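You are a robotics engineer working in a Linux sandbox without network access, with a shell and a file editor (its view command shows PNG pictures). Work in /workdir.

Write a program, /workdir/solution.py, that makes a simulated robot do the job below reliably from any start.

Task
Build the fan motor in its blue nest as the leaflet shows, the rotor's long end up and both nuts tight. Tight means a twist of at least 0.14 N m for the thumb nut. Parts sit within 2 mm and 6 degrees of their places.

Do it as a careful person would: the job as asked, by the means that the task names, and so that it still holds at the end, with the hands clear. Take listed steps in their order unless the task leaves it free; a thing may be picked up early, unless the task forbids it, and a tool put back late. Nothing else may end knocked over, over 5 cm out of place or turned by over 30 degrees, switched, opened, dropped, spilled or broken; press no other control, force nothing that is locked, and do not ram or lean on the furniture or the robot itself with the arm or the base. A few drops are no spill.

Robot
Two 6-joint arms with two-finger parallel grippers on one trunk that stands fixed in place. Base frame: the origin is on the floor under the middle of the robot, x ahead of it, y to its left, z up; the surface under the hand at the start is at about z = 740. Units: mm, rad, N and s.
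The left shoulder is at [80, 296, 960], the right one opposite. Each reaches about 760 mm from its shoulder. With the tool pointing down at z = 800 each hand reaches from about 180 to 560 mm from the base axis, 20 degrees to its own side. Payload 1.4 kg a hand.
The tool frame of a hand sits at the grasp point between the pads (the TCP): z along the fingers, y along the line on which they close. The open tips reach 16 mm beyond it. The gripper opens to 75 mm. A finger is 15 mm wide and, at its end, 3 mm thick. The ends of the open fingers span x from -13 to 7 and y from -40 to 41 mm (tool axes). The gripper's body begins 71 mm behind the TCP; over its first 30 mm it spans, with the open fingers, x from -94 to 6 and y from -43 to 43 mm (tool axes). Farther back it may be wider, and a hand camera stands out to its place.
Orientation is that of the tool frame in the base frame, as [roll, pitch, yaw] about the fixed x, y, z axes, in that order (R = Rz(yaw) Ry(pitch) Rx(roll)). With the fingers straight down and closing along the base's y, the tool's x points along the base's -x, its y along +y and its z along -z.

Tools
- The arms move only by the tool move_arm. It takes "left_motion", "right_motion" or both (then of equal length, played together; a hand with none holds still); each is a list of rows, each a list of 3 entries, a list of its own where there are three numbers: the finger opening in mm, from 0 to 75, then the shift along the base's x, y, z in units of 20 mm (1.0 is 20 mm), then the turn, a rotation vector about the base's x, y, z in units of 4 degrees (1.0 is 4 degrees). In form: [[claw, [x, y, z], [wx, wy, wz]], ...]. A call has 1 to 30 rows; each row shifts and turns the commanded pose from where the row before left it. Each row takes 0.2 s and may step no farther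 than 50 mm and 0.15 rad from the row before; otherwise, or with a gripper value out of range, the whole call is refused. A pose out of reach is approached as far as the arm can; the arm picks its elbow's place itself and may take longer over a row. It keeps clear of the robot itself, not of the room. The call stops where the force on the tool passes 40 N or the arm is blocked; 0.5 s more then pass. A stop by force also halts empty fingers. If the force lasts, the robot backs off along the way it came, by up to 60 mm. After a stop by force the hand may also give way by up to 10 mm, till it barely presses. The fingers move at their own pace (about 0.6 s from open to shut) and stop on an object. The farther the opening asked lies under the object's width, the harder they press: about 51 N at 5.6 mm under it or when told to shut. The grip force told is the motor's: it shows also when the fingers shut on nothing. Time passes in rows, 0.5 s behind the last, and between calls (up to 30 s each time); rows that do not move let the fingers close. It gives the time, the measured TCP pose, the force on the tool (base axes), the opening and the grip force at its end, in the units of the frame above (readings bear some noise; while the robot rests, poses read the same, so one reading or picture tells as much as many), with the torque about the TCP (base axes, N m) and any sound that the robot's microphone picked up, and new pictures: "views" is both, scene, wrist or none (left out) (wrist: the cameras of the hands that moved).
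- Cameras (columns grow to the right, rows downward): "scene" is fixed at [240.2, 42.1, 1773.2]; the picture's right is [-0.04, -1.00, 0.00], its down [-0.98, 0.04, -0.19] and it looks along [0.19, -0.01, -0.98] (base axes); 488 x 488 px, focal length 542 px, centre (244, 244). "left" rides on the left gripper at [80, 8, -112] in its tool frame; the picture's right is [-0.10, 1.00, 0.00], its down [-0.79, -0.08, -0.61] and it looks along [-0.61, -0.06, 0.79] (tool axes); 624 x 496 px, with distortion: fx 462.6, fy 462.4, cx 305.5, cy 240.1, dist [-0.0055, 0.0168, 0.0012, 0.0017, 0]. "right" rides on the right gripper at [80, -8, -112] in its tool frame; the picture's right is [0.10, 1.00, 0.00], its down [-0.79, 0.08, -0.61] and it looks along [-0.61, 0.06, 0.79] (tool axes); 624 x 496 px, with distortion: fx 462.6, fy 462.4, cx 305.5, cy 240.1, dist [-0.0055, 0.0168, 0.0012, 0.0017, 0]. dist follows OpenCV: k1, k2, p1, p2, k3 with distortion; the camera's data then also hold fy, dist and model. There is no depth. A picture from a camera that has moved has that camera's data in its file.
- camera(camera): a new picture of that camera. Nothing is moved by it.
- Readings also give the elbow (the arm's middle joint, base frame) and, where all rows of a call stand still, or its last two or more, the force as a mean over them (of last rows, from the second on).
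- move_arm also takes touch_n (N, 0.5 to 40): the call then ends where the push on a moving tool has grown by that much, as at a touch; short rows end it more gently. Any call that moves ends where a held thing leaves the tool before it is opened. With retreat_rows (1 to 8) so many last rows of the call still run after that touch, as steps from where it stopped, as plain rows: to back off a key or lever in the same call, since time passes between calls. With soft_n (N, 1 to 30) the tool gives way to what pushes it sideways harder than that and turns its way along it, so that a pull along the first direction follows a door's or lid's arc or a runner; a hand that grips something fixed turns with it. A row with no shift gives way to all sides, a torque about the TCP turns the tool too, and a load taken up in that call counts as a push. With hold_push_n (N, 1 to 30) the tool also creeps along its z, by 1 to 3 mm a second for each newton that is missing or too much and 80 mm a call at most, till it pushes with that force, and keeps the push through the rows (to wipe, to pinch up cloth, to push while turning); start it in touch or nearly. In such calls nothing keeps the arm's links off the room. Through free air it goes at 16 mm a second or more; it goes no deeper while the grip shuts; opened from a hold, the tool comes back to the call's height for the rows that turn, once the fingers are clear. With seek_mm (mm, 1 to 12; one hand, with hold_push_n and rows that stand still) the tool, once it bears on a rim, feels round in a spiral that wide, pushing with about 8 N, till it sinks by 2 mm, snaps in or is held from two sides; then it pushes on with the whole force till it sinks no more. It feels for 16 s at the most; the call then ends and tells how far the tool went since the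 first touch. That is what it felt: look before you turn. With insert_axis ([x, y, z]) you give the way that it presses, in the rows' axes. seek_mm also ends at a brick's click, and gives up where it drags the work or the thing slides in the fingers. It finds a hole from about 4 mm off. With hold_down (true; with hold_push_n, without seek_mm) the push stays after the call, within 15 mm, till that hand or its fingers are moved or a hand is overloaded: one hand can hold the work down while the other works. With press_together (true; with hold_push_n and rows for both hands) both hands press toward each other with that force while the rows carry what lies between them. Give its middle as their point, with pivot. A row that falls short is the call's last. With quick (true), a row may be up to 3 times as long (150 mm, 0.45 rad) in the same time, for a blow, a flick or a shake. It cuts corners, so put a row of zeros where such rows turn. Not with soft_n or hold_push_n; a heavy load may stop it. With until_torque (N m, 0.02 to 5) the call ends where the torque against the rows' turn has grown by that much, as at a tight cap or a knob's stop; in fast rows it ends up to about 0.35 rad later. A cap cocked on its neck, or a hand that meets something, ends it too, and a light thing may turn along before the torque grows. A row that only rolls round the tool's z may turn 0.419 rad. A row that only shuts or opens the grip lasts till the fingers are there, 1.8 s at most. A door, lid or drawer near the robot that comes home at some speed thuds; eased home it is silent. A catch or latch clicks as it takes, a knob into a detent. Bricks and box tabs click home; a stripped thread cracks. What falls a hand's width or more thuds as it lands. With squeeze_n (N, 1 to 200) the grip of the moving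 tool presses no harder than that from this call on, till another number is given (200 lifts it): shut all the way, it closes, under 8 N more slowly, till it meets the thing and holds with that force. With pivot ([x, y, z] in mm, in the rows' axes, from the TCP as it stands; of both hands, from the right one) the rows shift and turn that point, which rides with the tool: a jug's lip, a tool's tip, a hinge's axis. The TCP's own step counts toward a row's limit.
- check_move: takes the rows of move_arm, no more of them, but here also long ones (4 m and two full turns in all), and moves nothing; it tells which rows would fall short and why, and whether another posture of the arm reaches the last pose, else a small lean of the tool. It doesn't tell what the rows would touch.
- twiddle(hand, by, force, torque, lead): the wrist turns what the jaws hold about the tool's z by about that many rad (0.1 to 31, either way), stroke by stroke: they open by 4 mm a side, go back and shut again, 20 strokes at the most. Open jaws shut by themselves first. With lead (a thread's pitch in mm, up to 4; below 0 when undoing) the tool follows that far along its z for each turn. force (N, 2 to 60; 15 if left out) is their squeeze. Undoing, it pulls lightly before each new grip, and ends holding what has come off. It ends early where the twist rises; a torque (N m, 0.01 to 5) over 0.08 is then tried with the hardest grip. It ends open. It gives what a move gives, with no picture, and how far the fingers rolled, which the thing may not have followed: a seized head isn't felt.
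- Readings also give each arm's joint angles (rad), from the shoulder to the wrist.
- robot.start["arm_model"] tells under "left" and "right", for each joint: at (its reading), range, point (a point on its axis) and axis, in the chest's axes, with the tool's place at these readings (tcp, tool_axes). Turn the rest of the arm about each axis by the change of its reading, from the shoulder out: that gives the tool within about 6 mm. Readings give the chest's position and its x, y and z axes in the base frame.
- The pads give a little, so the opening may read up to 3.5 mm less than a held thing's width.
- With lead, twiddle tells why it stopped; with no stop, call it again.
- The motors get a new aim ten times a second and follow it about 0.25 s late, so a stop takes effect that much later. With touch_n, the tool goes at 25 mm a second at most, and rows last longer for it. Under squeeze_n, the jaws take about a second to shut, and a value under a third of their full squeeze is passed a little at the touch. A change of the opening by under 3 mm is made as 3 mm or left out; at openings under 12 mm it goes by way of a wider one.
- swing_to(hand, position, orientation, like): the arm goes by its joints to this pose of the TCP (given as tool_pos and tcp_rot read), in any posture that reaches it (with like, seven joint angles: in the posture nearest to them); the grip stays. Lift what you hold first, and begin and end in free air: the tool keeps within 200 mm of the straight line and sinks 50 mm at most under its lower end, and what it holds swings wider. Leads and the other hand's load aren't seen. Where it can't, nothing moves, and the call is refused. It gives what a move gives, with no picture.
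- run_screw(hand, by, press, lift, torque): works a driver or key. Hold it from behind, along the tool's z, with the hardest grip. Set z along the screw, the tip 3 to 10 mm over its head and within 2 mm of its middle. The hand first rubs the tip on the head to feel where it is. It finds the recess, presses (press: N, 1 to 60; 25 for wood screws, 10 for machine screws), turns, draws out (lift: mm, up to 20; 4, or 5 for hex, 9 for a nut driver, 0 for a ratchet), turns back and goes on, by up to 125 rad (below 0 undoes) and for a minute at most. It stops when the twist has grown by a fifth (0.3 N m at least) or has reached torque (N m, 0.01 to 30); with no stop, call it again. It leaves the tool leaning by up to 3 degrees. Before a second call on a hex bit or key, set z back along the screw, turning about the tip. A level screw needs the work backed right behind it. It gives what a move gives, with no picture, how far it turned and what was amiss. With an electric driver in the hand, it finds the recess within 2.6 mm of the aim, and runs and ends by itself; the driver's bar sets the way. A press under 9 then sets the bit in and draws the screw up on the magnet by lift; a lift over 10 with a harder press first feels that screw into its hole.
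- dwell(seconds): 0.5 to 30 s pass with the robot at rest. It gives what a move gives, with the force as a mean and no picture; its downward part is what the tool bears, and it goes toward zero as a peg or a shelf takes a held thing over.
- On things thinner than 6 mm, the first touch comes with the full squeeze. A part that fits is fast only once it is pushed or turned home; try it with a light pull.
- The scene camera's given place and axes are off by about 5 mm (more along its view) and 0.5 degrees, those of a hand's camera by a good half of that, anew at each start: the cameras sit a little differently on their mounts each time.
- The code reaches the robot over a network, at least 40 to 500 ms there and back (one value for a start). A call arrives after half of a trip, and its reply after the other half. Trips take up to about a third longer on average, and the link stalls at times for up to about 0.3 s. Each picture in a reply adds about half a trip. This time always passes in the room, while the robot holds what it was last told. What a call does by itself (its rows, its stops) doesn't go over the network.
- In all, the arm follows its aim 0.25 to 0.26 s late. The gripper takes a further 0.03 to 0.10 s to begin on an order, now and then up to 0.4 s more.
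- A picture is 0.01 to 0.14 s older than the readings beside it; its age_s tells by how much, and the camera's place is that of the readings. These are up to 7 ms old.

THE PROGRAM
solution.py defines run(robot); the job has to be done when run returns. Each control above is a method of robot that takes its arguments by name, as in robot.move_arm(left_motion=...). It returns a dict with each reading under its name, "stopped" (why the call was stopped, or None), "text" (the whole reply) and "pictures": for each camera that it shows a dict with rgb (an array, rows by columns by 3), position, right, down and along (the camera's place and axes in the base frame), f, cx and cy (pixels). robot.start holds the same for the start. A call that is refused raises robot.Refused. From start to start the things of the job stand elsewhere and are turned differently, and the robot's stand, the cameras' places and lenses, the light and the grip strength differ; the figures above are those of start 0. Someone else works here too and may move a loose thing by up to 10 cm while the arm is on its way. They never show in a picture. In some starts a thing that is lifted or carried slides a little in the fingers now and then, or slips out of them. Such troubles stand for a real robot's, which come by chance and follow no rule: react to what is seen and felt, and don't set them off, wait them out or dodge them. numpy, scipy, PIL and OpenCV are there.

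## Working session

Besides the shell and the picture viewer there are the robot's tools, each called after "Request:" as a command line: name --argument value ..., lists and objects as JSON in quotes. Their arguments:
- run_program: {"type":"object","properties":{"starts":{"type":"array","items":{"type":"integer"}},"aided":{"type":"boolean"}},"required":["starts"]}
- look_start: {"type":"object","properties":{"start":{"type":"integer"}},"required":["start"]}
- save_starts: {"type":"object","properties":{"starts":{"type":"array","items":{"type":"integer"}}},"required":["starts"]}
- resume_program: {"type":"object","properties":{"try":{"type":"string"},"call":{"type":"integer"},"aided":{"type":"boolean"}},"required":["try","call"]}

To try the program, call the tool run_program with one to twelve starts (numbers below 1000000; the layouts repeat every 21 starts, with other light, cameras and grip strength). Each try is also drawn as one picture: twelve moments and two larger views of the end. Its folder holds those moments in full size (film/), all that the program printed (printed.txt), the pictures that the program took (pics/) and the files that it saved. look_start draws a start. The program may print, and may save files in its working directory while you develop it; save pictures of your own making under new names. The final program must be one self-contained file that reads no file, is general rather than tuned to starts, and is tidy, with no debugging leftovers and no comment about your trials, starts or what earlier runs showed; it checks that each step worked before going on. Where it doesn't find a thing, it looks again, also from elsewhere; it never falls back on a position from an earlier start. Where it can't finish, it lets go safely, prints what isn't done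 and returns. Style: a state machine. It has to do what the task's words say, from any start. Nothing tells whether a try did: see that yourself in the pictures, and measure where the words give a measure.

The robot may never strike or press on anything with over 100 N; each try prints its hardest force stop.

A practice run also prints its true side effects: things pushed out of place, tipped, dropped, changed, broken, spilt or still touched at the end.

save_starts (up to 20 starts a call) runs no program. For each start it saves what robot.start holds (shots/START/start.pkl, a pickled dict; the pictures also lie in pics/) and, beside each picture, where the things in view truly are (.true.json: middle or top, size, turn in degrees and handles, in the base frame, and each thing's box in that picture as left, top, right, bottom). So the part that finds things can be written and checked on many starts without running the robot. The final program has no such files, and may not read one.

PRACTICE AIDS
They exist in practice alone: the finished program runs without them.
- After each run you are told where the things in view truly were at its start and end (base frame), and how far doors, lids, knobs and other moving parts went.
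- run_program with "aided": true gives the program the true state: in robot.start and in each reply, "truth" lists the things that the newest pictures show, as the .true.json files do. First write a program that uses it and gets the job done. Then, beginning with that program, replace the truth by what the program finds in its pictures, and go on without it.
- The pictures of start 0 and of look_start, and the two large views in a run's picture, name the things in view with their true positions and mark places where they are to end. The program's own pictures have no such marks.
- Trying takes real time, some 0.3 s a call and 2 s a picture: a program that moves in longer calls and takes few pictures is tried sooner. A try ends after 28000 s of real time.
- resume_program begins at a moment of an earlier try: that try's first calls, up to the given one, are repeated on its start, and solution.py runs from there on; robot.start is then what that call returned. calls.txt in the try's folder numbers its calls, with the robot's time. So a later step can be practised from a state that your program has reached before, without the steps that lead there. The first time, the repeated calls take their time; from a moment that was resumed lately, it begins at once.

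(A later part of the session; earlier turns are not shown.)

```bash
cd /workdir && ls && wc -l src/*.py && cat src/z_main.py
```

```text
a1.py
a2.py
a3.py
a4.py
a5.py
a6.py
a7.py
a8.py
an21.py
build.py
crop.py
dev.py
devrun.py
exp1.py
old
parts_dev.py
pics
plot.py
pp.py
runs
scenes.py
shots
solution.py
src
st.py
start0
sub.py
t1.py
t2.py
t3.py
tile.py
tmp
x1.py
  259 src/a_geom.py
  264 src/b_shapes.py
  149 src/c_view.py
   59 src/d_arm.py
  405 src/e_hand.py
  185 src/f_survey.py
  209 src/g_site.py
  537 src/z_main.py
 2067 total


# ---------------------------------------------------------------------------------------------
# The job, as a state machine
# ---------------------------------------------------------------------------------------------

PARKING = {"left": 30, "right": 0}  # headings (degrees) at which an idle arm waits
SCANS = ({"left": (6, -14, -34), "right": (22, 0)},
         {"left": (16, -4, -24, -44), "right": (44, 32, 11)})
CALIBRATION = ((0, 0, 340), (28, 8, 290), (-28, 8, 290), (0, -11, 300), (0, 17, 280))  # swing, tilt, distance
SLIDE = 0.4  # a load that bears on something slides outward by about this (mm)
NEAR = 1.5  # a load this near to a height has reached it (mm)
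GENTLE, HARD = 5.0, 33.0  # pushes (N)
PECKS = 14
TIGHT = 0.22  # N m, with a margin over the 0.14 that is asked for
TROUBLES = 9  # in one step, before giving up


class State(enum.Enum):
    FIND_NEST = enum.auto()
    CALIBRATE = enum.auto()
    SURVEY = enum.auto()
    PICK = enum.auto()
    SET_DOWN = enum.auto()
    INSERT = enum.auto()
    RELEASE = enum.auto()
    CHECK = enum.auto()
    PRESS = enum.auto()
    RUN_DOWN = enum.auto()
    TIGHTEN = enum.auto()
    NEXT_STEP = enum.auto()
    RECOVER = enum.auto()
    FINISH = enum.auto()
    GIVE_UP = enum.auto()
    END = enum.auto()


class Job:
    """Each state is the method of its name, which returns the next state or raises Trouble."""

    def __init__(self, robot):
        self.robot = robot
        self.hands = [Hand(robot, name) for name in ("left", "right")]
        self.hand = self.hands[0]
        self.site = self.plan = self.strokes = self.seen = None
        self.calibrated = False
        self.steps = list(STEPS)
        self.counts = collections.Counter()
        self.trouble = ""

    def run(self, state=State.FIND_NEST):
        while state is not State.END:
            enter(self, state)  #D
            try:
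                self.counts[state] += 1
                state = getattr(self, state.name.lower())()
            except (Trouble, self.robot.Refused) as trouble:
                trace("\nTROUBLE", state.name, trouble)  #D
                self.trouble = str(trouble)
                state = State.RECOVER if self.counts[State.RECOVER] < TROUBLES else State.GIVE_UP

    @property
    def step(self):
        return self.steps[0]

    # ----- getting about

    def park(self, hand):
        joints = hand.lookout(PARKING[hand.name] * DEG, 280)
        if np.abs(joints - hand.joints).max() > 0.05:
            self.leave(hand, joints)

    def leave(self, hand, joints, **options):
        """Goes to readings high above the bench."""
        hand.follow([*(self.site.route(hand, hand.model(joints)[0])[:1] if self.site else []), joints], **options)

    def use(self, hand):
        if hand is not self.hand:
            self.park(self.hand)
        self.hand = hand
        return hand

    def travel(self, target, **options):
        self.hand.follow(self.site.route(self.hand, target), **options)

    # ----- finding the way round

    def find_nest(self):
        for hand in self.hands:
            hand.find_mount()
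            self.park(hand)
        nest = next((place for place in map(blue_patch, self.wide_views()) if place is not None), None)
        if nest is None:
            raise Trouble("the blue nest is not to be seen")
        self.site = Site(self.hands, nest)
        return State.CALIBRATE

    def wide_views(self):
        yield View(self.robot.camera(camera="scene")["pictures"]["scene"])
        for scan, hand in itertools.product(SCANS, self.hands):
            for heading in scan[hand.name]:
                self.use(hand).follow([hand.lookout(heading * DEG, 300)], look=True)
                yield hand.view()

    def calibrate(self):
        """Each hand looks at the nest from several sides and so learns where it truly is."""
        site, whole = self.site, NEST.joined(REAR)
        for hand in self.hands:
            self.use(hand)
            bearing, distance = hand.bearing_of(site.nest[:3, 3])
            tilt, found = np.clip((distance - 480) / 4.5, 12, 28) * DEG, 0
            for swing, more, away in CALIBRATION:
                target = hand.sight(site.nest[:3, 3] + 10 * UP, bearing + swing * DEG, tilt + more * DEG, away)
                hand.follow([hand.nearest(shifted(target, UP * max(0, BENCH + 150 - target[2, 3])))], look=True)
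                view = hand.view()
                start = view.locate(whole, site.nest, 28, [hand.body()])[0] if found else self.first_sight(view)
                fit = hand.measure(view, whole, site.nest, start=start, spreads=WIDE)
                trace("  cal", hand.name, round(fit.agreement, 2), fit.step * D6)  #D
                if fit.good(0.7):
                    hand.learn(fit, view)
                    found += 1
            if found < 3:
                raise Trouble(f"the {hand.name} hand does not see the nest well")
        self.calibrated = True
        return State.SURVEY

    def first_sight(self, view):
        """The nest in a picture of a hand that is not calibrated. The first hand settles how it is turned."""
        site, others, patch = self.site, [self.hand.body()], blue_patch(view)
        if patch is None:
            return view.locate(NEST, site.nest, 66, others)[0]
        guesses = [upright(view.eye + (patch[:3, 3] - view.eye) * scale, yaw_of(patch) + yaw * DEG)
                   for scale in (0.93, 1, 1.07) for yaw in (-7, 0, 7, 83, 90, 97)]
        found = view.search(NEST, guesses, 18, others)[0]
        if self.hand is self.hands[0]:
            site.nest = site.home = site.stack = upright(site.nest[:3, 3], wrap(yaw_of(found), math.pi))
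        return upright(found[:3, 3], yaw_of(site.nest) + wrap(yaw_of(found) - yaw_of(site.nest), math.pi))

    def survey(self):
        """Charts the bench anew, as things may have been moved, and plans the next move of a part."""
        site, kind = self.site, self.step.kind
        kinds = [step.kind for step in self.steps]
        chart = Chart(site.nest, site.bodies(), [other for other in KINDS if other in kinds])
        for scan, claw, radius in zip(SCANS, (4, OPEN), (280, 340)):
            for hand in (self.hand, site.other(self.hand)):
                other = site.other(self.use(hand))
                for heading in scan[hand.name]:
                    self.leave(hand, hand.lookout(heading * DEG, radius), claw=claw, look=True)
                    chart.add(hand.view(), hand.body(), other.spheres(other.joints))
            if len(chart.of_kind(kind)) >= kinds.count(kind):
                break
        site.chart = chart
        trace("  chart", [(p.kind.name, *p.foot[:2].round().tolist()) for p in chart.parts])  #D
        if not chart.of_kind(kind):
            raise Trouble(f"no {kind.name} stands on the bench")
        self.park(self.hand)
        self.plan = site.plan(self.step, may_relay=self.counts[State.SET_DOWN] < 2)
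        if self.plan is None:
            raise Trouble(f"no hand can bring the {kind.name} to its place")
        p = self.plan  #D
        trace("  plan", p.hand.name, round(p.cost, 1), p.part.foot, np.array([p.tilt, p.take, p.give]) / DEG, p.spot)  #D
        return State.PICK

    # ----- moving a part

    def pick(self):
        plan, hand = self.plan, self.use(self.plan.hand)
        kind, back = plan.part.kind, -level(plan.take)
        hand.attend(plan.part.place, uncertainty([6, 6, 0.1], [0.05, 0.05, 2 if kind.square else 0.01]))

        def grasp():
            turned = wrap(yaw_of(hand.subject) - plan.take, 90 * DEG) if kind.square else 0
            return kind.grasp(hand.subject[:3, 3], plan.take + turned, plan.tilt)

        def look(reach):
            view, others = hand.view(), self.site.bodies(stout=True)
            start = view.locate(kind.shape, hand.subject, reach, [hand.body(), *others])[0]
            fit = hand.measure(view, kind.shape, None, others, start=start, spreads=WIDE)
            trace("  see", round(fit.agreement, 2), fit.step * D6, "miss", difference(hand.place, grasp()) * D6)  #D
            if not fit.good(0.62 if reach > 10 else 0.5):
                raise Trouble(f"the {kind.name} is no longer where it was")
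            hand.learn(fit, view)

        self.travel(shifted(grasp(), 45 * UP + 20 * back), claw=OPEN, look=True)
        look(50)
        hand.go(shifted(grasp(), (26 if kind.square else 14) * UP + 3 * back), pace=16, claw=kind.claw, look=True)
        look(12)
        hand.go(shifted(grasp(), 3 * UP), pace=6, look=True)
        look(6)
        for attempt in range(4):
            tolerance = (0.9 if kind.hold < 5 else 1.5) + 0.25 * attempt
            if np.abs(difference(hand.place, grasp())[:3]).max() < tolerance:
                break
            hand.settle(grasp(), 0.8 * tolerance)
            look(4)
        else:
            raise Trouble(f"the fingers do not get round the {kind.name}")
        hand.grip(0, squeeze_n=HARDEST)
        self.take_up(kind, hand.subject)
        self.site.chart.parts = [part for part in self.site.chart.parts if part is not plan.part]
        return State.INSERT if plan.spot is None else State.SET_DOWN

    def take_up(self, kind, place):
        """Lifts what the fingers have shut on a little, and makes sure of it."""
        hand = self.hand
        load = Load(hand, kind, place)
        trace("  closed", hand.opening, load.held[:3, 3])  #D
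        if not load.is_there():
            raise Trouble(f"the fingers missed the {kind.name}")
        load.held[1, 3] = 0
        hand.load, hand.weight = load, kind.weight
        hand.go(shifted(hand.place, 22 * UP), pace=8, look=True)
        load.check(hand.view(), self.site.bodies(stout=True))
        trace(" at", load.held[:3, 3])  #D

    def holding(self, foot, square_to=None):
        """The tool's pose at which the load stands upright at `foot`, with the planned heading."""
        load = self.hand.load
        yaw = yaw_of(load.place) + self.plan.give - heading_of(self.hand.place)
        if square_to is not None and load.kind.square:
            yaw += wrap(yaw_of(square_to) - yaw, 90 * DEG)
        return upright(foot, yaw) @ inverse(load.held)

    def set_down(self):
        """Stands the load on a bare spot, to be taken anew from there."""
        hand, spot = self.hand, self.plan.spot
        self.travel(self.holding(spot + 25 * UP), look=True)
        hand.load.check(hand.view())
        hand.go(self.holding(spot + 6 * UP), pace=5)
        for depth in (0, 5, 10, 15):
            hand.go(self.holding(spot - depth * UP), pace=1.5, free=False)
            if hand.load.place[2, 3] > BENCH - depth + 5:
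                break
        self.let_go(40)
        return State.SURVEY

    def let_go(self, rise):
        hand, kind = self.hand, self.hand.load.kind
        hand.weight = 0.0
        hand.ease()
        hand.load = None
        hand.grip(kind.release_claw())
        hand.go(shifted(hand.place, rise * UP), pace=10)

    # ----- fitting a part

    def offset(self):
        """Where the load's foot is: its distance from the line of its seat, and its height."""
        foot = apply(inverse(self.site.seat(self.step, 0)), self.hand.load.place[:3, 3])
        return float(np.linalg.norm(foot[:2])), float(foot[2])

    def in_line(self, height, aside=0.0):
        return self.holding(self.site.seat(self.step, height)[:3, 3] + aside, self.site.stack)

    def move_load(self, *heights, aside=0.0, look=True, **options):
        hand = self.hand
        route = [hand.fine(self.in_line(height, aside), hand.load.place[:3, 3]) for height in heights]
        hand.follow(route, look=look, **options)
        if look:
            self.site.observe(hand)
        trace(" ->", np.array(heights), (difference(hand.place, self.in_line(0))[3:] / DEG).round(1),  #D
              apply(inverse(self.site.seat(self.step, 0)), hand.load.place[:3, 3]).round(1), hand.push[2] or "")  #D
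        return self.offset()

    def insert(self):
        hand, site, step = self.hand, self.site, self.step
        site.attend(hand)
        self.travel(self.in_line(site.hover(step) + 3), look=True)
        site.observe(hand)
        trace(" hover", self.offset())  #D
        self.descend(step.gates[0] + 3)
        for gate in step.gates:
            self.drive(gate + 3, GENTLE)
            self.pass_gate(gate, step.force if gate == step.gates[-1] else GENTLE)
        self.drive(step.rest, step.force)
        return State.RELEASE

    def descend(self, goal):
        """Brings the load down in line through free air, looking on the way."""
        for _ in range(6):
            height = self.offset()[1]
            if height < goal + 2:
                return
            self.move_load(max(height - 28, goal + 7 * (height > goal + 16)), pace=7)
        raise Trouble(f"something holds the {self.step.name} up")

    def pass_gate(self, gate, most):
        """Pecks until the load goes in, and pushes where it is in line; after some tries it feels round about."""
        step, hand = self.step, self.hand
        shallow = step.rest > gate - step.through
        inward = -SLIDE * level(hand.bearing_of(self.site.stack[:3, 3])[0])
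        for peck in range(PECKS):
            if self.offset()[1] < gate - step.through:
                return
            aside = inward + 0.8 * level(2.4 * peck) * (peck > 5 and not shallow)
            if peck:
                hand.ease()
                self.move_load(gate + 7, aside=aside, pace=3, look=False)
                self.move_load(gate + 3, aside=aside, pace=2)
            off, height = self.move_load(gate + 1, gate - 6, aside=aside, pace=1.5, free=False)
            if height < gate - step.through or shallow and off < 0.55 + 0.03 * peck and height < gate + 0.7:
                return
            in_mouth = height < gate - 0.7 or off < 0.8 + 0.06 * peck and height < gate + 0.5
            if in_mouth and not shallow and self.drive(gate - step.through - NEAR, most, force=2.0):
                return
        raise Trouble(f"the {step.name} does not go in")

    def drive(self, goal, most, force=0.0):
        """Lowers the load where it is guided, with the push that a tight fit needs. Tells whether it got there."""
        hand, height = self.hand, self.offset()[1]
        force = max(force, -hand.push[2])
        while height > goal + NEAR and force <= most:
            hand.push, stride = -force * UP, 3 if force > 1.5 else 10
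            target = max(goal - 1.5, height - stride)
            before, height = height, self.move_load(target, pace=stride / 3.5, free=False)[1]
            force = max(0.0, force + (2 if before - height < 1 else 0.3 * (height - target)))
        return height <= goal + NEAR

    def push_down(self, joints, force):
        """Presses down from these readings with a force that rises slowly, and takes it off again."""
        hand, aims = self.hand, []
        for push in np.r_[np.linspace(-hand.push[2], force, 4 + int(force / 2.5))[1:], force, force]:
            hand.push = -push * UP
            aims.append(hand.aim_for(joints, 0))
        hand.play(aims, hand.claw)
        trace("  pushed", force, hand.reply[hand.name + "_ft_force"])  #D
        hand.ease()

    def release(self):
        hand, step = self.hand, self.step
        if step.kind is not NUT:
            hand.weight = 0.0
            self.push_down(hand.joints, min(HARD, 5 - hand.push[2]))
        self.let_go(max(10.0, self.site.hover(step) - 8 - self.offset()[1] - step.kind.hold))
        return State.CHECK

    def find_on_stack(self, view, heights):
        """The step's part on the stack, at about one of the given heights, or None."""
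        site, kind = self.site, self.step.kind
        others, spread = [self.hand.body(), *site.bodies()], uncertainty([0.5, 0.5, 2], [1, 1, 1] if kind.square else [4, 4, 1])
        fits = [view.fit(kind.shape, site.seat(self.step, height), spread, others) for height in heights]
        fit = max(fits, key=lambda found: found.agreement)
        trace(" on stack", round(fit.agreement, 2), fit.count, difference(fit.place, site.seat(self.step, 0)) * D6)  #D
        return fit.place if fit.good(0.62) else None

    def check(self):
        """Looks whether the part is home, and decides what it still needs."""
        hand, site, step = self.hand, self.site, self.step
        site.attend(hand)
        foot = site.seat(step, step.seat + step.kind.face)[:3, 3]
        bearing, distance = hand.bearing_of(foot)
        target = hand.sight(foot, bearing, np.clip((distance - 440) / 5, 10, 30) * DEG, 190)
        self.travel(shifted(target, UP * max(0, BENCH + OVER_ALL + 18 - target[2, 3])), claw=OPEN, look=True)
        view = site.observe(hand, [(step.kind.shape, site.seat(step, step.rest))], kept=0.3)
        self.seen = self.find_on_stack(view, np.arange(step.seat, step.gates[0] + 3, 2.5))
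        if self.seen is None:
            return State.SURVEY
        foot = apply(inverse(site.seat(step, 0)), self.seen[:3, 3])
        if step.kind is NUT and foot[2] < step.gates[0] - step.through:
            return State.NEXT_STEP if self.counts["tight"] and foot[2] < step.seat + 1.5 else State.RUN_DOWN
        pressed = self.counts[State.PRESS]
        if (pressed or step.rest == step.seat) and foot[2] < step.seat + (1.9 if pressed else 1.2):
            return State.NEXT_STEP
        if pressed < 4:
            return State.PRESS
        raise Trouble(f"the {step.name} does not go home")

    def press(self):
        """Presses the part home with the fingertips."""
        hand, site, step, plan = self.hand, self.site, self.step, self.plan
        relative = inverse(site.stack) @ self.seen

        def above(height):
            return pressing(apply(site.stack @ relative, step.kind.face * UP) + height * UP, plan.give, plan.tilt)

        self.travel(above(max(20.0, site.hover(step) - relative[2, 3] - step.kind.face)), claw=step.span + 14)
        for height, claw in ((14, step.span + 14), (4, step.span)):
            hand.follow([hand.fine(above(height), site.stack[:3, 3])], pace=height, claw=claw, look=True)
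            site.observe(hand, [(step.kind.shape, site.stack @ relative)])
            trace(" press", difference(hand.place, above(0)) * D6)  #D
        hand.settle(above(2), 1.3)
        trace(" press", difference(hand.place, above(0)) * D6)  #D
        joints = hand.fine(above(0), site.stack[:3, 3])
        hand.follow([joints], pace=1.5, free=False)
        self.push_down(joints, min(HARD, 24 + 4 * self.counts[State.PRESS]))
        hand.go(above(10), pace=5)
        hand.go(above(max(20.0, site.hover(step) - relative[2, 3] - step.kind.face - 8)), pace=12, claw=step.span + 14)
        return State.CHECK

    # ----- nuts

    def at_nut(self, heading):
        return NUT.grasp(self.seen[:3, 3], heading, self.strokes[1])

    def arc(self, headings):
        route, joints = [], self.hand.joints
        for heading in headings:
            joints = self.hand.joints_for(self.at_nut(heading), joints)[0]
            route.append(joints)
        return route

    def see_nut(self):
        """Measures the nut's height on its stud."""
        height = apply(inverse(self.site.stack), self.seen[:3, 3])[2]
        view = self.site.observe(self.hand, [(NUT.shape, self.seen)])
        place = self.find_on_stack(view, [height])
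        if place is None:
            raise Trouble("the nut does not show on its stud")
        height = apply(inverse(self.site.stack), place[:3, 3])[2]
        self.seen = self.site.seat(self.step, height)
        return height

    def grip_nut(self, squeeze):
        hand = self.hand
        hand.settle(self.at_nut(self.strokes[2][0]), 1.6)
        trace("  nut miss", difference(hand.place, self.at_nut(self.strokes[2][0]))[:3])  #D
        hand.grip(0, squeeze_n=squeeze)
        if abs(hand.opening - NUT.width + 1) > 3.5:
            raise Trouble("the fingers missed the nut")

    def turn_back(self):
        """Lets the nut go and swings back to the beginning of a stroke."""
        hand = self.hand
        hand.ease()
        hand.grip(NUT_CLAW)
        now = heading_of(hand.place)
        hand.follow(self.arc([h for h in self.strokes[2][::-1] if h > now] or self.strokes[2][:1]), pace=32, look=True)
        return self.see_nut()

    def run_down(self):
        """Turns the nut down its stud with a light grip, stroke by stroke."""
        site, step = self.site, self.step
        self.counts["tight"] = 0
        self.park(self.hand)
        self.strokes = site.stroke(step)
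        if self.strokes is None:
            raise Trouble("no hand can turn the nut")
        hand, headings = self.use(self.strokes[0]), self.strokes[2]
        trace("  strokes", hand.name, np.array([self.strokes[1], headings[0], headings[-1]]) / DEG)  #D
        site.attend(hand)
        middle = headings[len(headings) // 2]
        self.travel(shifted(self.at_nut(middle), 38 * UP), claw=NUT_CLAW, look=True)
        self.see_nut()
        hand.go(shifted(self.at_nut(middle), 12 * UP), pace=10, look=True)
        self.see_nut()
        hand.go(self.at_nut(middle), pace=4)
        heights = [self.turn_back()]
        while heights[-1] > step.seat + 0.35:
            if len(heights) > 5 and heights[-6] - heights[-1] < 0.25:
                if heights[-1] < step.seat + 1.5:
                    break
                raise Trouble("the nut does not run down")
            self.grip_nut(12)
            hand.push = -1.0 * UP * (heights[-1] > step.rest - 0.6)
            hand.follow(self.arc(headings[1:]), pace=24, free=False)
            trace("  turned", hand.opening, round(hand.twist(self.seen[:3, 3]), 2), difference(hand.place, self.at_nut(headings[-1])) * D6)  #D
            heights.append(self.turn_back())
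        return State.TIGHTEN

    def twists(self):
        """Goes through a stroke in small steps, and yields the twist read after each."""
        for joints in self.arc(self.strokes[2][1:]):
            self.hand.follow([joints], pace=20, free=False)
            yield self.hand.twist(self.seen[:3, 3])

    def tighten(self):
        """Turns on with a firm grip until the twist, less that of an empty stroke, is enough."""
        idle = np.array(list(self.twists()))
        trace("  idle", idle)  #D
        idle = np.polyval(np.polyfit(np.arange(len(idle)), idle, 1), np.arange(len(idle)))
        for _ in range(9):
            self.turn_back()
            self.grip_nut(HARDEST)
            felt = []
            for twist, friction in zip(self.twists(), idle):
                felt.append(twist - friction)
                if len(felt) > 2 and np.mean(felt[-3:]) > TIGHT:
                    self.counts["tight"] = 1
                    break
            trace("  felt", np.array(felt), self.hand.opening)  #D
            if self.counts["tight"]:
                self.hand.ease()
                self.hand.grip(NUT_CLAW)
                self.hand.follow([self.hand.nearest(shifted(self.hand.place, 16 * UP))], pace=8)
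                return State.CHECK
        raise Trouble("the nut does not come tight")

    # ----- between the steps

    def next_step(self):
        step = self.steps.pop(0)
        self.site.built = self.site.built.joined(step.kind.shape, (*step.centre, step.seat))
        self.counts.clear()
        return State.SURVEY if self.steps else State.FINISH

    def recover(self):
        """Gets the hand clear, and takes up the step again from what is then seen."""
        hand = self.hand
        hand.ease()
        if not self.calibrated:
            return State.FIND_NEST
        if hand.load and hand.load.is_there():
            off, height = self.offset()
            if off < 3 and height < self.step.gates[-1] - self.step.through:
                return State.RELEASE
            hand.go(shifted(hand.place, 8 * UP), pace=4)
            if self.counts[State.INSERT] % 2 and self.plan.spot is None:
                return State.INSERT
            spot = self.site.free_spot(hand, hand, self.plan.part, self.plan.tilt)
            if spot is None:
                return State.INSERT
            self.plan.give, self.plan.spot = spot
            return State.SET_DOWN
        hand.load, hand.weight = None, 0.0
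        hand.grip(min(OPEN, hand.opening + 8), squeeze_n=HARDEST)
        return State.CHECK

    def finish(self):
        for hand in self.hands:
            self.park(hand)
        print("The motor is built and both nuts are tight.")
        return State.END

    def give_up(self):
        print(f"Not done: {', '.join(step.name for step in self.steps)}. Last trouble: {self.trouble}.")
        for hand in self.hands:
            try:
                if hand.load:
                    self.let_go(20)
                self.park(hand)
            except (Trouble, self.robot.Refused) as trouble:
                print(f"The {hand.name} hand stays where it is: {trouble}.")
        return State.END


def run(robot):
    Job(robot).run()
```

```bash
cd /workdir && cat src/d_arm.py src/e_hand.py
```

```text
# ---------------------------------------------------------------------------------------------
# Arm kinematics
# ---------------------------------------------------------------------------------------------


class Chain:
    """The six joints of one arm, from the model that the robot gives."""

    def __init__(self, start, name):
        model = start["arm_model"][name]
        chest = pose(start["chest position"], Rotation.from_matrix(np.array(start["chest axes"]).T).as_matrix())
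        self.used = [i for i, axis in enumerate(model["axis"]) if np.linalg.norm(axis) > 0.5]
        self.zero = np.array(model["at"])[self.used]
        self.limits = np.array(model["range"])[self.used]
        self.points = apply(chest, np.array(model["point"])[self.used])
        self.axes = unit(np.array(model["axis"])[self.used] @ chest[:3, :3].T)
        self.tool = chest @ pose(model["tcp"], Rotation.from_matrix(np.array(model["tool_axes"]).T).as_matrix())

    def frames(self, joints):
        """The tool's pose, and a point on each joint's axis and its direction."""
        moved, points, axes = np.eye(4), [], []
        for point, axis, angle in zip(self.points, self.axes, joints - self.zero):
            points.append(apply(moved, point))
            axes.append(moved[:3, :3] @ axis)
            rotation = turn(axis * angle)
            moved = moved @ pose(point - rotation @ point, rotation)
        return moved @ self.tool, np.array(points), np.array(axes)

    def forward(self, joints):
        return self.frames(joints)[0]

    def jacobian(self, joints):
        tool, points, axes = self.frames(joints)
        return np.vstack([np.cross(axes, tool[:3, 3] - points).T, axes.T])

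    def guess(self, target):
        """Joint angles, elbow up, from which to search for a pose with the fingers down or outward."""
        way = apply(target, [-43, 0, -167]) - self.points[0]
        heading = math.atan2(way[1], way[0])
        local = turn(-UP * heading) @ target[:3, :3]
        pitch = math.atan2(local[0, 2], -local[2, 2])
        bend = 2 * math.acos(min(0.95, math.hypot(*way[:2]) / 540))
        return np.array([heading * self.axes[0][2], 1.5 - bend / 1.6, bend, 1.5 - pitch - bend / 2.7, 1.57, 0.0])

    def solve(self, target, joints, steps=25):
        """Joint angles for a tool pose, starting from `joints`, and what is missed (mm)."""
        weights = np.r_[np.ones(3), np.ones(3) * 200]
        joints = np.array(joints, float)
        for _ in range(steps):
            tool, points, axes = self.frames(joints)
            miss = difference(target, tool) * weights
            if np.linalg.norm(miss) < 0.01:
                break
            jacobian = np.vstack([np.cross(axes, tool[:3, 3] - points).T, 200 * axes.T])
            step = np.linalg.solve(jacobian.T @ jacobian + 9 * np.eye(6), jacobian.T @ miss)
            joints = np.clip(joints + step * min(1, 0.4 / (np.abs(step).max() + 1e-12)), *self.limits.T)
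        return joints, float(np.linalg.norm(miss))


# ---------------------------------------------------------------------------------------------
# A hand: where it truly is, and how to take it somewhere
# ---------------------------------------------------------------------------------------------

OPEN = 75.0
HARDEST = 200.0
FRICTION = np.array([5.5, 15.0, 8.0, 6.5, 7.5, 5.0]) * 1e-3  # how far each joint trails its aim (rad)
SCATTER = np.array([1.5, 3.0, 3.5, 3.5, 2.0, 2.0]) * 1e-3  # of where a joint comes to rest (rad)
WANDER = 0.7  # of where the tool comes to rest besides (mm)
PLAY = np.array([3.0, 0.5, 0.5, 1.0, 2.0, 1.0]) * 1e-3  # half the backlash of each joint (rad)
STIFFNESS = np.array([80.0, 80.0, 80.0, 10.0, 10.0, 10.0])  # N m per rad
LINK_MASSES = (1.2, 1.0, 0.45, 0.4, 0.75)
NO_FORCE = np.zeros(3)

# The errors that each hand learns from its pictures.
OFFSETS, SAG, SLACK, TOOL, FRAME, LOCAL, SUBJECT = (slice(i, i + 6) for i in range(0, 42, 6))
ERROR_SPREAD = np.r_[0.0, [0.04] * 5, 0.06 / STIFFNESS, [0.4] * 6, [1.5] * 3, 0.01, 0.01, 0.0,
                     25.0, 25.0, 6.0, 0.012, 0.012, 0.08, [0.5] * 3, [0.002] * 3, [0.0] * 6]
SURPRISE = 18.0  # chi-square of a fit that the known doubt does not explain
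UPSET = uncertainty(2.5, 0.6)
MIDDLE = np.array([520.0, 0.0, BENCH])  # the frame's own error turns about this point


class Trouble(Exception):
    """Something went otherwise than planned; the step may be tried again."""


def lever(arm):
    """Turns a nudge about one point into the same nudge about a point `arm` further."""
    matrix = np.eye(6)
    matrix[:3, 3:] = np.cross(arm, np.eye(3))
    return matrix


class Lag:
    """Learns where the joints rest beside their aim: off by a droop, and behind by friction."""

    def __init__(self):
        self.values = np.r_[np.zeros(6), FRICTION]
        self.doubt = np.diag(np.r_[[0.002] * 6, 0.25 * FRICTION, [1.0] * 3] ** 2)

    def offset(self, lead):
        """`lead` is the way that each joint went last, from -1 to 1."""
        return self.values[:6] - lead * self.values[6:]

    def learn(self, surprise, lead, way, jacobian):
        """Takes in how far the joints missed. Returns the share of it that is drift of the commanded pose."""
        self.doubt += np.diag(np.r_[np.full(6, 0.0015 ** 2 * way), (0.15 * FRICTION) ** 2 * way, [0.15 ** 2] * 3])
        moved = np.abs(lead) > 0.99
        per_mm = np.linalg.pinv(jacobian)[moved, :3]
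        slopes = np.hstack([np.eye(6)[moved], -np.diag(lead)[moved], per_mm])
        spread = slopes @ self.doubt @ slopes.T + np.diag(SCATTER[moved] ** 2) + per_mm @ per_mm.T * WANDER ** 2
        weighted = np.linalg.solve(spread, surprise[moved])
        step = self.doubt @ slopes.T @ weighted * 4 / max(4.0, math.sqrt(surprise[moved] @ weighted))
        self.doubt -= self.doubt @ slopes.T @ np.linalg.solve(spread, slopes @ self.doubt)
        self.values += step[:12]
        return step[12:]


class Hand:
    """Poses are true ones, in the frame that the nest fixes; `joints` are the motors' readings."""

    def __init__(self, robot, name):
        self.robot = robot
        self.name = name
        self.side = 1 if name == "left" else -1
        self.chain = Chain(robot.start, name)
        self.errors = np.zeros(len(ERROR_SPREAD))
        self.errors[SAG] = 0.08 / STIFFNESS
        self.doubt = np.diag(ERROR_SPREAD ** 2)
        self.lag = Lag()
        self.subject = None
        self.load = None
        self.weight = 0.0
        self.push = NO_FORCE
        self.slack = np.zeros(6)
        self.claw = OPEN
        self.joints = np.array(robot.start[name + "_joint angles"])[self.chain.used]
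        self.take(robot.start)
        self.command, self.aim = self.read, self.joints
        self.mount = inverse(self.read) @ View(robot.start["pictures"][name]).camera

    # ----- readings

    def take(self, reply):
        self.reply = reply
        self.read = pose(reply[self.name + "_tool_pos"],
                         Rotation.from_euler("xyz", reply[self.name + "_tcp_rot"]).as_matrix())
        self.opening = reply[self.name + "_opening"]
        joints = np.array(reply[self.name + "_joint angles"])[self.chain.used]
        weights = np.array([5.0] * 3 + [0.7e3] * 3)  # against the noise of the joints' own readings
        slopes = self.chain.jacobian(joints) * weights[:, None]
        miss = difference(self.read, self.chain.forward(joints)) * weights
        self.pass_through(joints + np.linalg.solve(slopes.T @ slopes + 1e6 * np.eye(6), slopes.T @ miss))

    def pass_through(self, joints):
        """Follows the backlash, and lets the local error fade with the way gone."""
        self.slack = np.clip(self.slack + (joints - self.joints) / PLAY, -1, 1)
        kept = math.exp(-np.linalg.norm(joints - self.joints) / 0.6)
        self.joints = joints
        self.errors[LOCAL] *= kept
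        self.doubt[LOCAL] *= kept
        self.doubt[:, LOCAL] *= kept
        self.doubt[LOCAL, LOCAL] += np.diag(ERROR_SPREAD[LOCAL] ** 2) * (1 - kept ** 2) * 1.3

    def twist(self, axis):
        """The torque that the motors tell of, about the upright line through `axis` (N m)."""
        force = self.reply[self.name + "_ft_force"]
        return self.reply[self.name + "_torque"][2] + np.cross(self.place[:3, 3] - axis, force)[2] / 1000

    def model(self, joints):
        """The true pose at these readings, and how it depends on the errors."""
        tool, points, axes = self.chain.frames(joints)
        centres = [points[1:3].mean(0), points[2:4].mean(0), points[3], points[4], apply(tool, [-43, 0, -95])]
        torque = (np.cross(tool[:3, 3] - points, -self.push - self.weight * UP) * axes).sum(1) / 1000
        for link, (mass, centre) in enumerate(zip(LINK_MASSES, centres)):
            torque[:link + 2] += (np.cross(centre - points, -9.81e-3 * mass * UP) * axes).sum(1)[:link + 2]
        slack = -PLAY * self.slack
        e = self.errors
        true_joints = joints + e[OFFSETS] + e[SAG] * torque + (1 + e[SLACK]) * slack
        place = nudged(pose(MIDDLE), e[FRAME]) @ pose(-MIDDLE) @ self.chain.forward(true_joints)
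        place = nudged(place @ nudged(np.eye(4), e[TOOL]), e[LOCAL])
        jacobian = self.chain.jacobian(true_joints)
        return place, np.hstack([jacobian, jacobian * torque, jacobian * slack, np.kron(np.eye(2), place[:3, :3]),
                                 lever(place[:3, 3] - MIDDLE - e[FRAME][:3]), np.eye(6), np.zeros((6, 6))])

    @property
    def place(self):
        return self.model(self.joints)[0]

    def joints_for(self, target, joints=None):
        """The readings at which the tool is at `target`, and what is missed (mm)."""
        joints = self.chain.guess(target) if joints is None else joints
        for _ in range(2):
            joints, miss = self.chain.solve(self.chain.forward(joints) @ inverse(self.model(joints)[0]) @ target, joints)
        return joints, miss

    def reach(self, target, bend=0.7):
        """The readings for `target` if it lies well within reach, else None."""
        joints, miss = self.joints_for(target)
        room = np.minimum(joints - self.chain.limits[:, 0], self.chain.limits[:, 1] - joints)
        return joints if miss < 0.5 and joints[2] > bend and room.min() > 0.12 else None

    def bearing_of(self, point):
        """The heading that points straight out from the shoulder toward `point`, and its distance."""
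        way = np.asarray(point)[:2] - self.chain.points[0][:2]
        return math.atan2(way[1], way[0]), float(np.linalg.norm(way))

    def nearest(self, target):
        """The readings for `target`, drawn toward the shoulder as far as is needed to reach it."""
        heading = self.bearing_of(target[:3, 3])[0]
        for back in range(0, 300, 8):
            joints = self.reach(shifted(target, -back * level(heading)), 0.62)
            if joints is not None:
                return joints
        raise Trouble(f"a pose is out of the {self.name} arm's reach")

    def spheres(self, joints):
        """Balls (x, y, z, radius) that cover the arm from the shoulder to the fingertips."""
        tool, points, _ = self.chain.frames(joints)
        links = np.vstack([np.linspace(points[1], points[2], 6), np.linspace(points[2], points[3], 6), points[4]])
        return np.vstack([np.c_[links, np.full(len(links), 60.0)],
                          np.c_[apply(tool, HAND_BALLS[:, :3]), HAND_BALLS[:, 3]]])

    def body(self):
        return gripper_shape(self.opening, self.side), self.place

    # ----- pictures

    def view(self):
        """A picture from this hand's camera, at the pose that the camera is believed to have."""
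        if self.name not in (self.reply.get("pictures") or {}):
            self.reply = {**self.reply, "pictures": self.robot.camera(camera=self.name)["pictures"]}
        view = View(self.reply["pictures"][self.name])
        view.camera = self.place @ self.mount
        return view

    def find_mount(self):
        """Measures how the camera sits, from the outline of the fingers."""
        view = self.view()
        view.camera = self.mount
        fingers = Shape()
        fingers.samples = gripper_shape(self.opening, self.side).samples
        tries = []
        for depth in (-4, 0, 4):
            start = pose(view.camera[:3, 2] * depth)
            shift, score = view.best_shift(fingers, start, 30)
            tries.append((score, shifted(start, (view.rays(view.centre + shift) - view.rays(view.centre)) * 130)))
        fit = view.fit(fingers, np.eye(4), uncertainty(3, 0.25), start=max(tries, key=lambda t: t[0])[1],
                       spreads=WIDE)
        if fit.good(0.75):
            self.mount = inverse(fit.place) @ self.mount
        return fit.good(0.75)

    def attend(self, place, covariance):
        """Makes a loose thing the subject, whose pose is then learnt along with the hand's errors."""
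        self.subject = place
        self.errors[SUBJECT] = 0
        self.doubt[SUBJECT] = self.doubt[:, SUBJECT] = 0
        self.doubt[SUBJECT, SUBJECT] = covariance

    def loosen(self, home, covariance, kept):
        """Allows for the subject having been pushed about within its play round `home`."""
        self.subject = nudged(home, kept * difference(self.subject, home))
        self.doubt[SUBJECT] *= kept
        self.doubt[:, SUBJECT] *= kept
        self.doubt[SUBJECT, SUBJECT] += covariance * (1 - kept ** 2)

    def measure(self, view, shape, place=None, others=(), wary=True, **options):
        """Fits a fixed thing at `place`, or else the subject. A surprise is put down to a passing error."""
        expected = self.subject if place is None else place
        tool, slopes = self.model(self.joints)
        slopes = -lever(expected[:3, 3] - tool[:3, 3]) @ slopes
        slopes[:, SUBJECT] = np.eye(6) * (place is None)
        covariance = slopes @ self.doubt @ slopes.T
        fit = view.fit(shape, expected, covariance, [self.body(), *others], **options)
        fit.slopes, fit.covariance, fit.step = slopes, covariance, difference(fit.place, expected)
        if wary and fit.good() and fit.step @ np.linalg.solve(covariance, fit.step) > SURPRISE:
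            trace("(!)", end="")  #D
            self.doubt[LOCAL, LOCAL] += UPSET
            return self.measure(view, shape, place, others, wary=False, start=fit.place)
        return fit

    def learn(self, fit, view):
        record("fit", self, fit=fit)  #D
        shared = self.doubt @ fit.slopes.T
        self.errors += shared @ np.linalg.solve(fit.covariance, fit.step)
        self.doubt -= shared @ np.linalg.solve(np.eye(6) + fit.information @ fit.covariance, fit.information) @ shared.T
        self.doubt = (self.doubt + self.doubt.T) / 2
        self.doubt[LOCAL, LOCAL] += np.diag(ERROR_SPREAD[LOCAL] ** 2) * 0.03
        if self.subject is not None:
            self.subject = nudged(self.subject, self.errors[SUBJECT])
            self.errors[SUBJECT] = 0
        view.camera = self.place @ self.mount

    def track(self, view, shape, place=None, others=(), agreement=0.7):
        """Learns from a thing in the picture, searching more widely if it is not where expected."""
        fit = self.measure(view, shape, place, others)
        if fit.count > 40 and fit.agreement < agreement:
            self.doubt[LOCAL, LOCAL] += UPSET
            start = view.locate(shape, self.subject if place is None else place, 36, [self.body(), *others])[0]
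            fits = [self.measure(view, shape, place, others, **options)
                    for options in ({}, {"start": start, "spreads": WIDE})]
            fit = max(fits, key=lambda found: found.agreement)
        if fit.good(count=40):
            self.learn(fit, view)
        trace(f"[{fit.agreement:.2f}/{fit.count}]", end="")  #D
        return fit.good(count=40)

    # ----- moves

    def play(self, aims, claw, **options):
        """One row for each set of joint aims, or more where the step would be too long."""
        steps = []
        for aim in aims:
            whole = difference(self.chain.forward(aim), self.command)
            count = 1 + int(max(np.linalg.norm(whole[:3]) / 47, np.linalg.norm(whole[3:]) / 0.145))
            steps += [whole / count] * count
            self.command, self.aim = nudged(self.command, whole), aim
        self.send(steps, claw, **options)

    def send(self, steps, claw, look=False, **options):
        self.claw = float(claw)
        rows = [[self.claw, (step[:3] / 20).tolist(), (step[3:] / (4 * DEG)).tolist()]
                for step in steps + [np.zeros(6)] * look]
        for first in range(0, len(rows), 30):
            if look and first + 30 >= len(rows):
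                options["views"] = "wrist"
            reply = self.robot.move_arm(**{self.name + "_motion": rows[first:first + 30]}, **options)
            self.take(reply)
            record("move", self, options=options)  #D
            if "the measured one" in reply["text"] or "out of reach" in reply["text"]:
                self.command, self.aim = self.read, self.joints
            if reply["stopped"] and "until_torque" in options:
                return
            if reply["stopped"]:
                raise Trouble(reply["stopped"])

    def aim_for(self, joints, lead):
        """The aim at which the joints rest at these readings, under the load and the push."""
        torque = self.chain.jacobian(joints)[:3].T @ (self.push + self.weight * UP) / 1000
        return joints + torque / STIFFNESS - self.lag.offset(lead)

    def spaced(self, route, pace):
        """Joint readings for rows of at most `pace` mm along the route, easing in and out."""
        fine = np.vstack([np.linspace(a, b, 2 + int(np.abs(b - a).max() / 0.05))[:-1]
                          for a, b in zip(route, route[1:])] + [route[-1]])
        poses = [self.chain.forward(joints) for joints in fine]
        steps = np.array([difference(b, a) for a, b in zip(poses, poses[1:])])
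        way = np.r_[0, np.cumsum(np.maximum(np.linalg.norm(steps[:, :3], axis=1),
                                            np.linalg.norm(steps[:, 3:], axis=1) * 280) + 1e-9)]
        count = math.ceil(way[-1] / pace) + (way[-1] > pace / 2)
        speeds = np.minimum(1, np.minimum(np.arange(count) + 1, count - np.arange(count)) / 2)
        marks = np.cumsum(speeds) / speeds.sum() * way[-1]
        return np.array([np.interp(marks, way, column) for column in fine.T]).T

    def follow(self, route, pace=38, claw=None, free=True, **options):
        """Follows a list of joint readings. `free` tells that nothing is touched at the end."""
        start, lead, aims = self.joints, np.zeros(6), []
        for joints in self.spaced([start, *route], pace):
            lead = np.clip(lead + (joints - self.joints) / 1.2e-3, -1, 1)
            aims.append(self.aim_for(joints, lead))
            self.pass_through(joints)
        self.play(aims, self.claw if claw is None else claw, **options)
        if free:
            record("land", self, miss=self.joints - route[-1], lead=lead, way=route[-1] - start)  #D
            way, jacobian = np.linalg.norm(self.joints - start), self.chain.jacobian(self.joints)
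            self.command = shifted(self.command, self.lag.learn(self.joints - route[-1], lead, way, jacobian))

    def line(self, targets):
        """Joint readings along straight lines through the given poses."""
        route, place, joints = [], self.place, self.joints
        for target in targets:
            step = difference(target, place)
            count = 1 + int(max(np.linalg.norm(step[:3]) / 20, np.linalg.norm(step[3:]) / 0.1))
            for i in range(count):
                joints, miss = self.joints_for(nudged(place, step * (i + 1) / count), joints)
                if miss > 3 or joints[2] < 0.35:
                    raise Trouble(f"a pose is out of the {self.name} arm's reach")
                route.append(joints)
            place = target
        return route

    def fine(self, target, point):
        """Readings for a pose close by. A small turn of the shoulder is left to the wrist, which is finer."""
        joints = self.line([target])[-1]
        spare = joints[0] - self.joints[0]
        if abs(spare) < 0.005:
            slopes = np.diag([1, 1, 1, 25, 25, 100]) @ lever(point - self.place[:3, 3]) @ self.chain.jacobian(joints)
            joints += np.r_[-spare, np.linalg.lstsq(slopes[:, 1:], slopes[:, 0] * spare, rcond=None)[0]]
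        return joints

    def go(self, *targets, **options):
        self.follow(self.line(targets), **options)

    def settle(self, target, tolerance, claw=None):
        """Goes to a pose close by, and again while the readings tell that it was missed."""
        for attempt in range(8):
            if np.abs(difference(self.place, target)[:3]).max() < tolerance * (1 + 0.1 * attempt):
                return
            self.follow([self.fine(target, apply(target, [0, 0, FINGER_END]))], pace=3, claw=claw)

    def ease(self):
        """Ends any push, so that the arm stays where it is when the fingers open."""
        rows, self.push = 2 + int(-self.push[2] / 4), NO_FORCE
        self.play(np.linspace(self.aim, self.aim_for(self.joints, 0), rows)[1:], self.claw)

    def grip(self, claw, **options):
        self.send([np.zeros(6)], claw, **options)

    def lookout(self, heading, radius):
        """The readings at which the camera looks over the bench from high up."""
        target = pose(self.chain.points[0] * [1, 1, 0] + radius * level(heading) + (BENCH + 235) * UP,
                      tool_axes(heading, 5 * DEG))
        return self.chain.solve(target, self.chain.guess(target))[0]

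    def sight(self, point, heading, tilt, distance):
        """A pose at which the camera sees `point` beside the fingertips."""
        axes = tool_axes(heading, tilt)
        return pose(point - axes @ (LENS + distance * np.array([-0.41, 0, 0.91])), axes)


class Load:
    """A part between the fingers; its poses are in the tool frame."""

    SNUG = uncertainty([0.5, 0.25, 0.5], [0.3, 0.7, 0.3])
    LOOSE = uncertainty([0.7, 0.5, 4.0], [0.5, 6.0, 0.5])  # along the heading, across it, and up

    def __init__(self, hand, kind, place):
        self.hand = hand
        self.kind = kind
        self.held = self.anchor = inverse(hand.place) @ place
        self.agreement = None

    @property
    def place(self):
        return self.hand.place @ self.held

    def is_there(self):
        return -4.5 < self.hand.opening - self.kind.width < 3

    def check(self, view, others=()):
        """Measures how the part sits in the fingers, since it may have slid."""
        if not self.is_there():
            raise Trouble(f"the {self.kind.name} is not in the fingers")
        tool, others = self.hand.place, [self.hand.body(), *others]
        axes = np.kron(np.eye(2), turn(UP * heading_of(tool)))
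        anchor = tool @ self.anchor
        fit = view.fit(self.kind.shape, anchor, axes @ self.SNUG @ axes.T, others, start=self.place)
        moved = separation(fit.place, anchor) > 1.2
        if self.agreement is None or moved or fit.agreement < self.agreement - 0.12:
            leaning = [nudged(self.place, np.r_[0, 0, 0, tool[:3, 1] * lean * DEG]) for lean in (-14, -7, 0, 7, 14)]
            starts = [fit.place, view.search(self.kind.shape, leaning, 40, others)[0]]
            loose = max((view.fit(self.kind.shape, anchor, axes @ self.LOOSE @ axes.T, others, start, spreads)
                         for start, spreads in zip(starts, (NARROW, WIDE))), key=lambda found: found.agreement)
            if moved or loose.agreement > fit.agreement + 0.05:
                fit = loose
                trace(" slid", difference(inverse(tool) @ fit.place, self.anchor) * D6, end="")  #D
            if not fit.good():
                raise Trouble(f"the {self.kind.name} does not sit well in the fingers")
            self.anchor, self.agreement = inverse(tool) @ fit.place, fit.agreement
        trace(f"[h{fit.agreement:.2f}]", end="")  #D
        self.held = inverse(tool) @ fit.place
```

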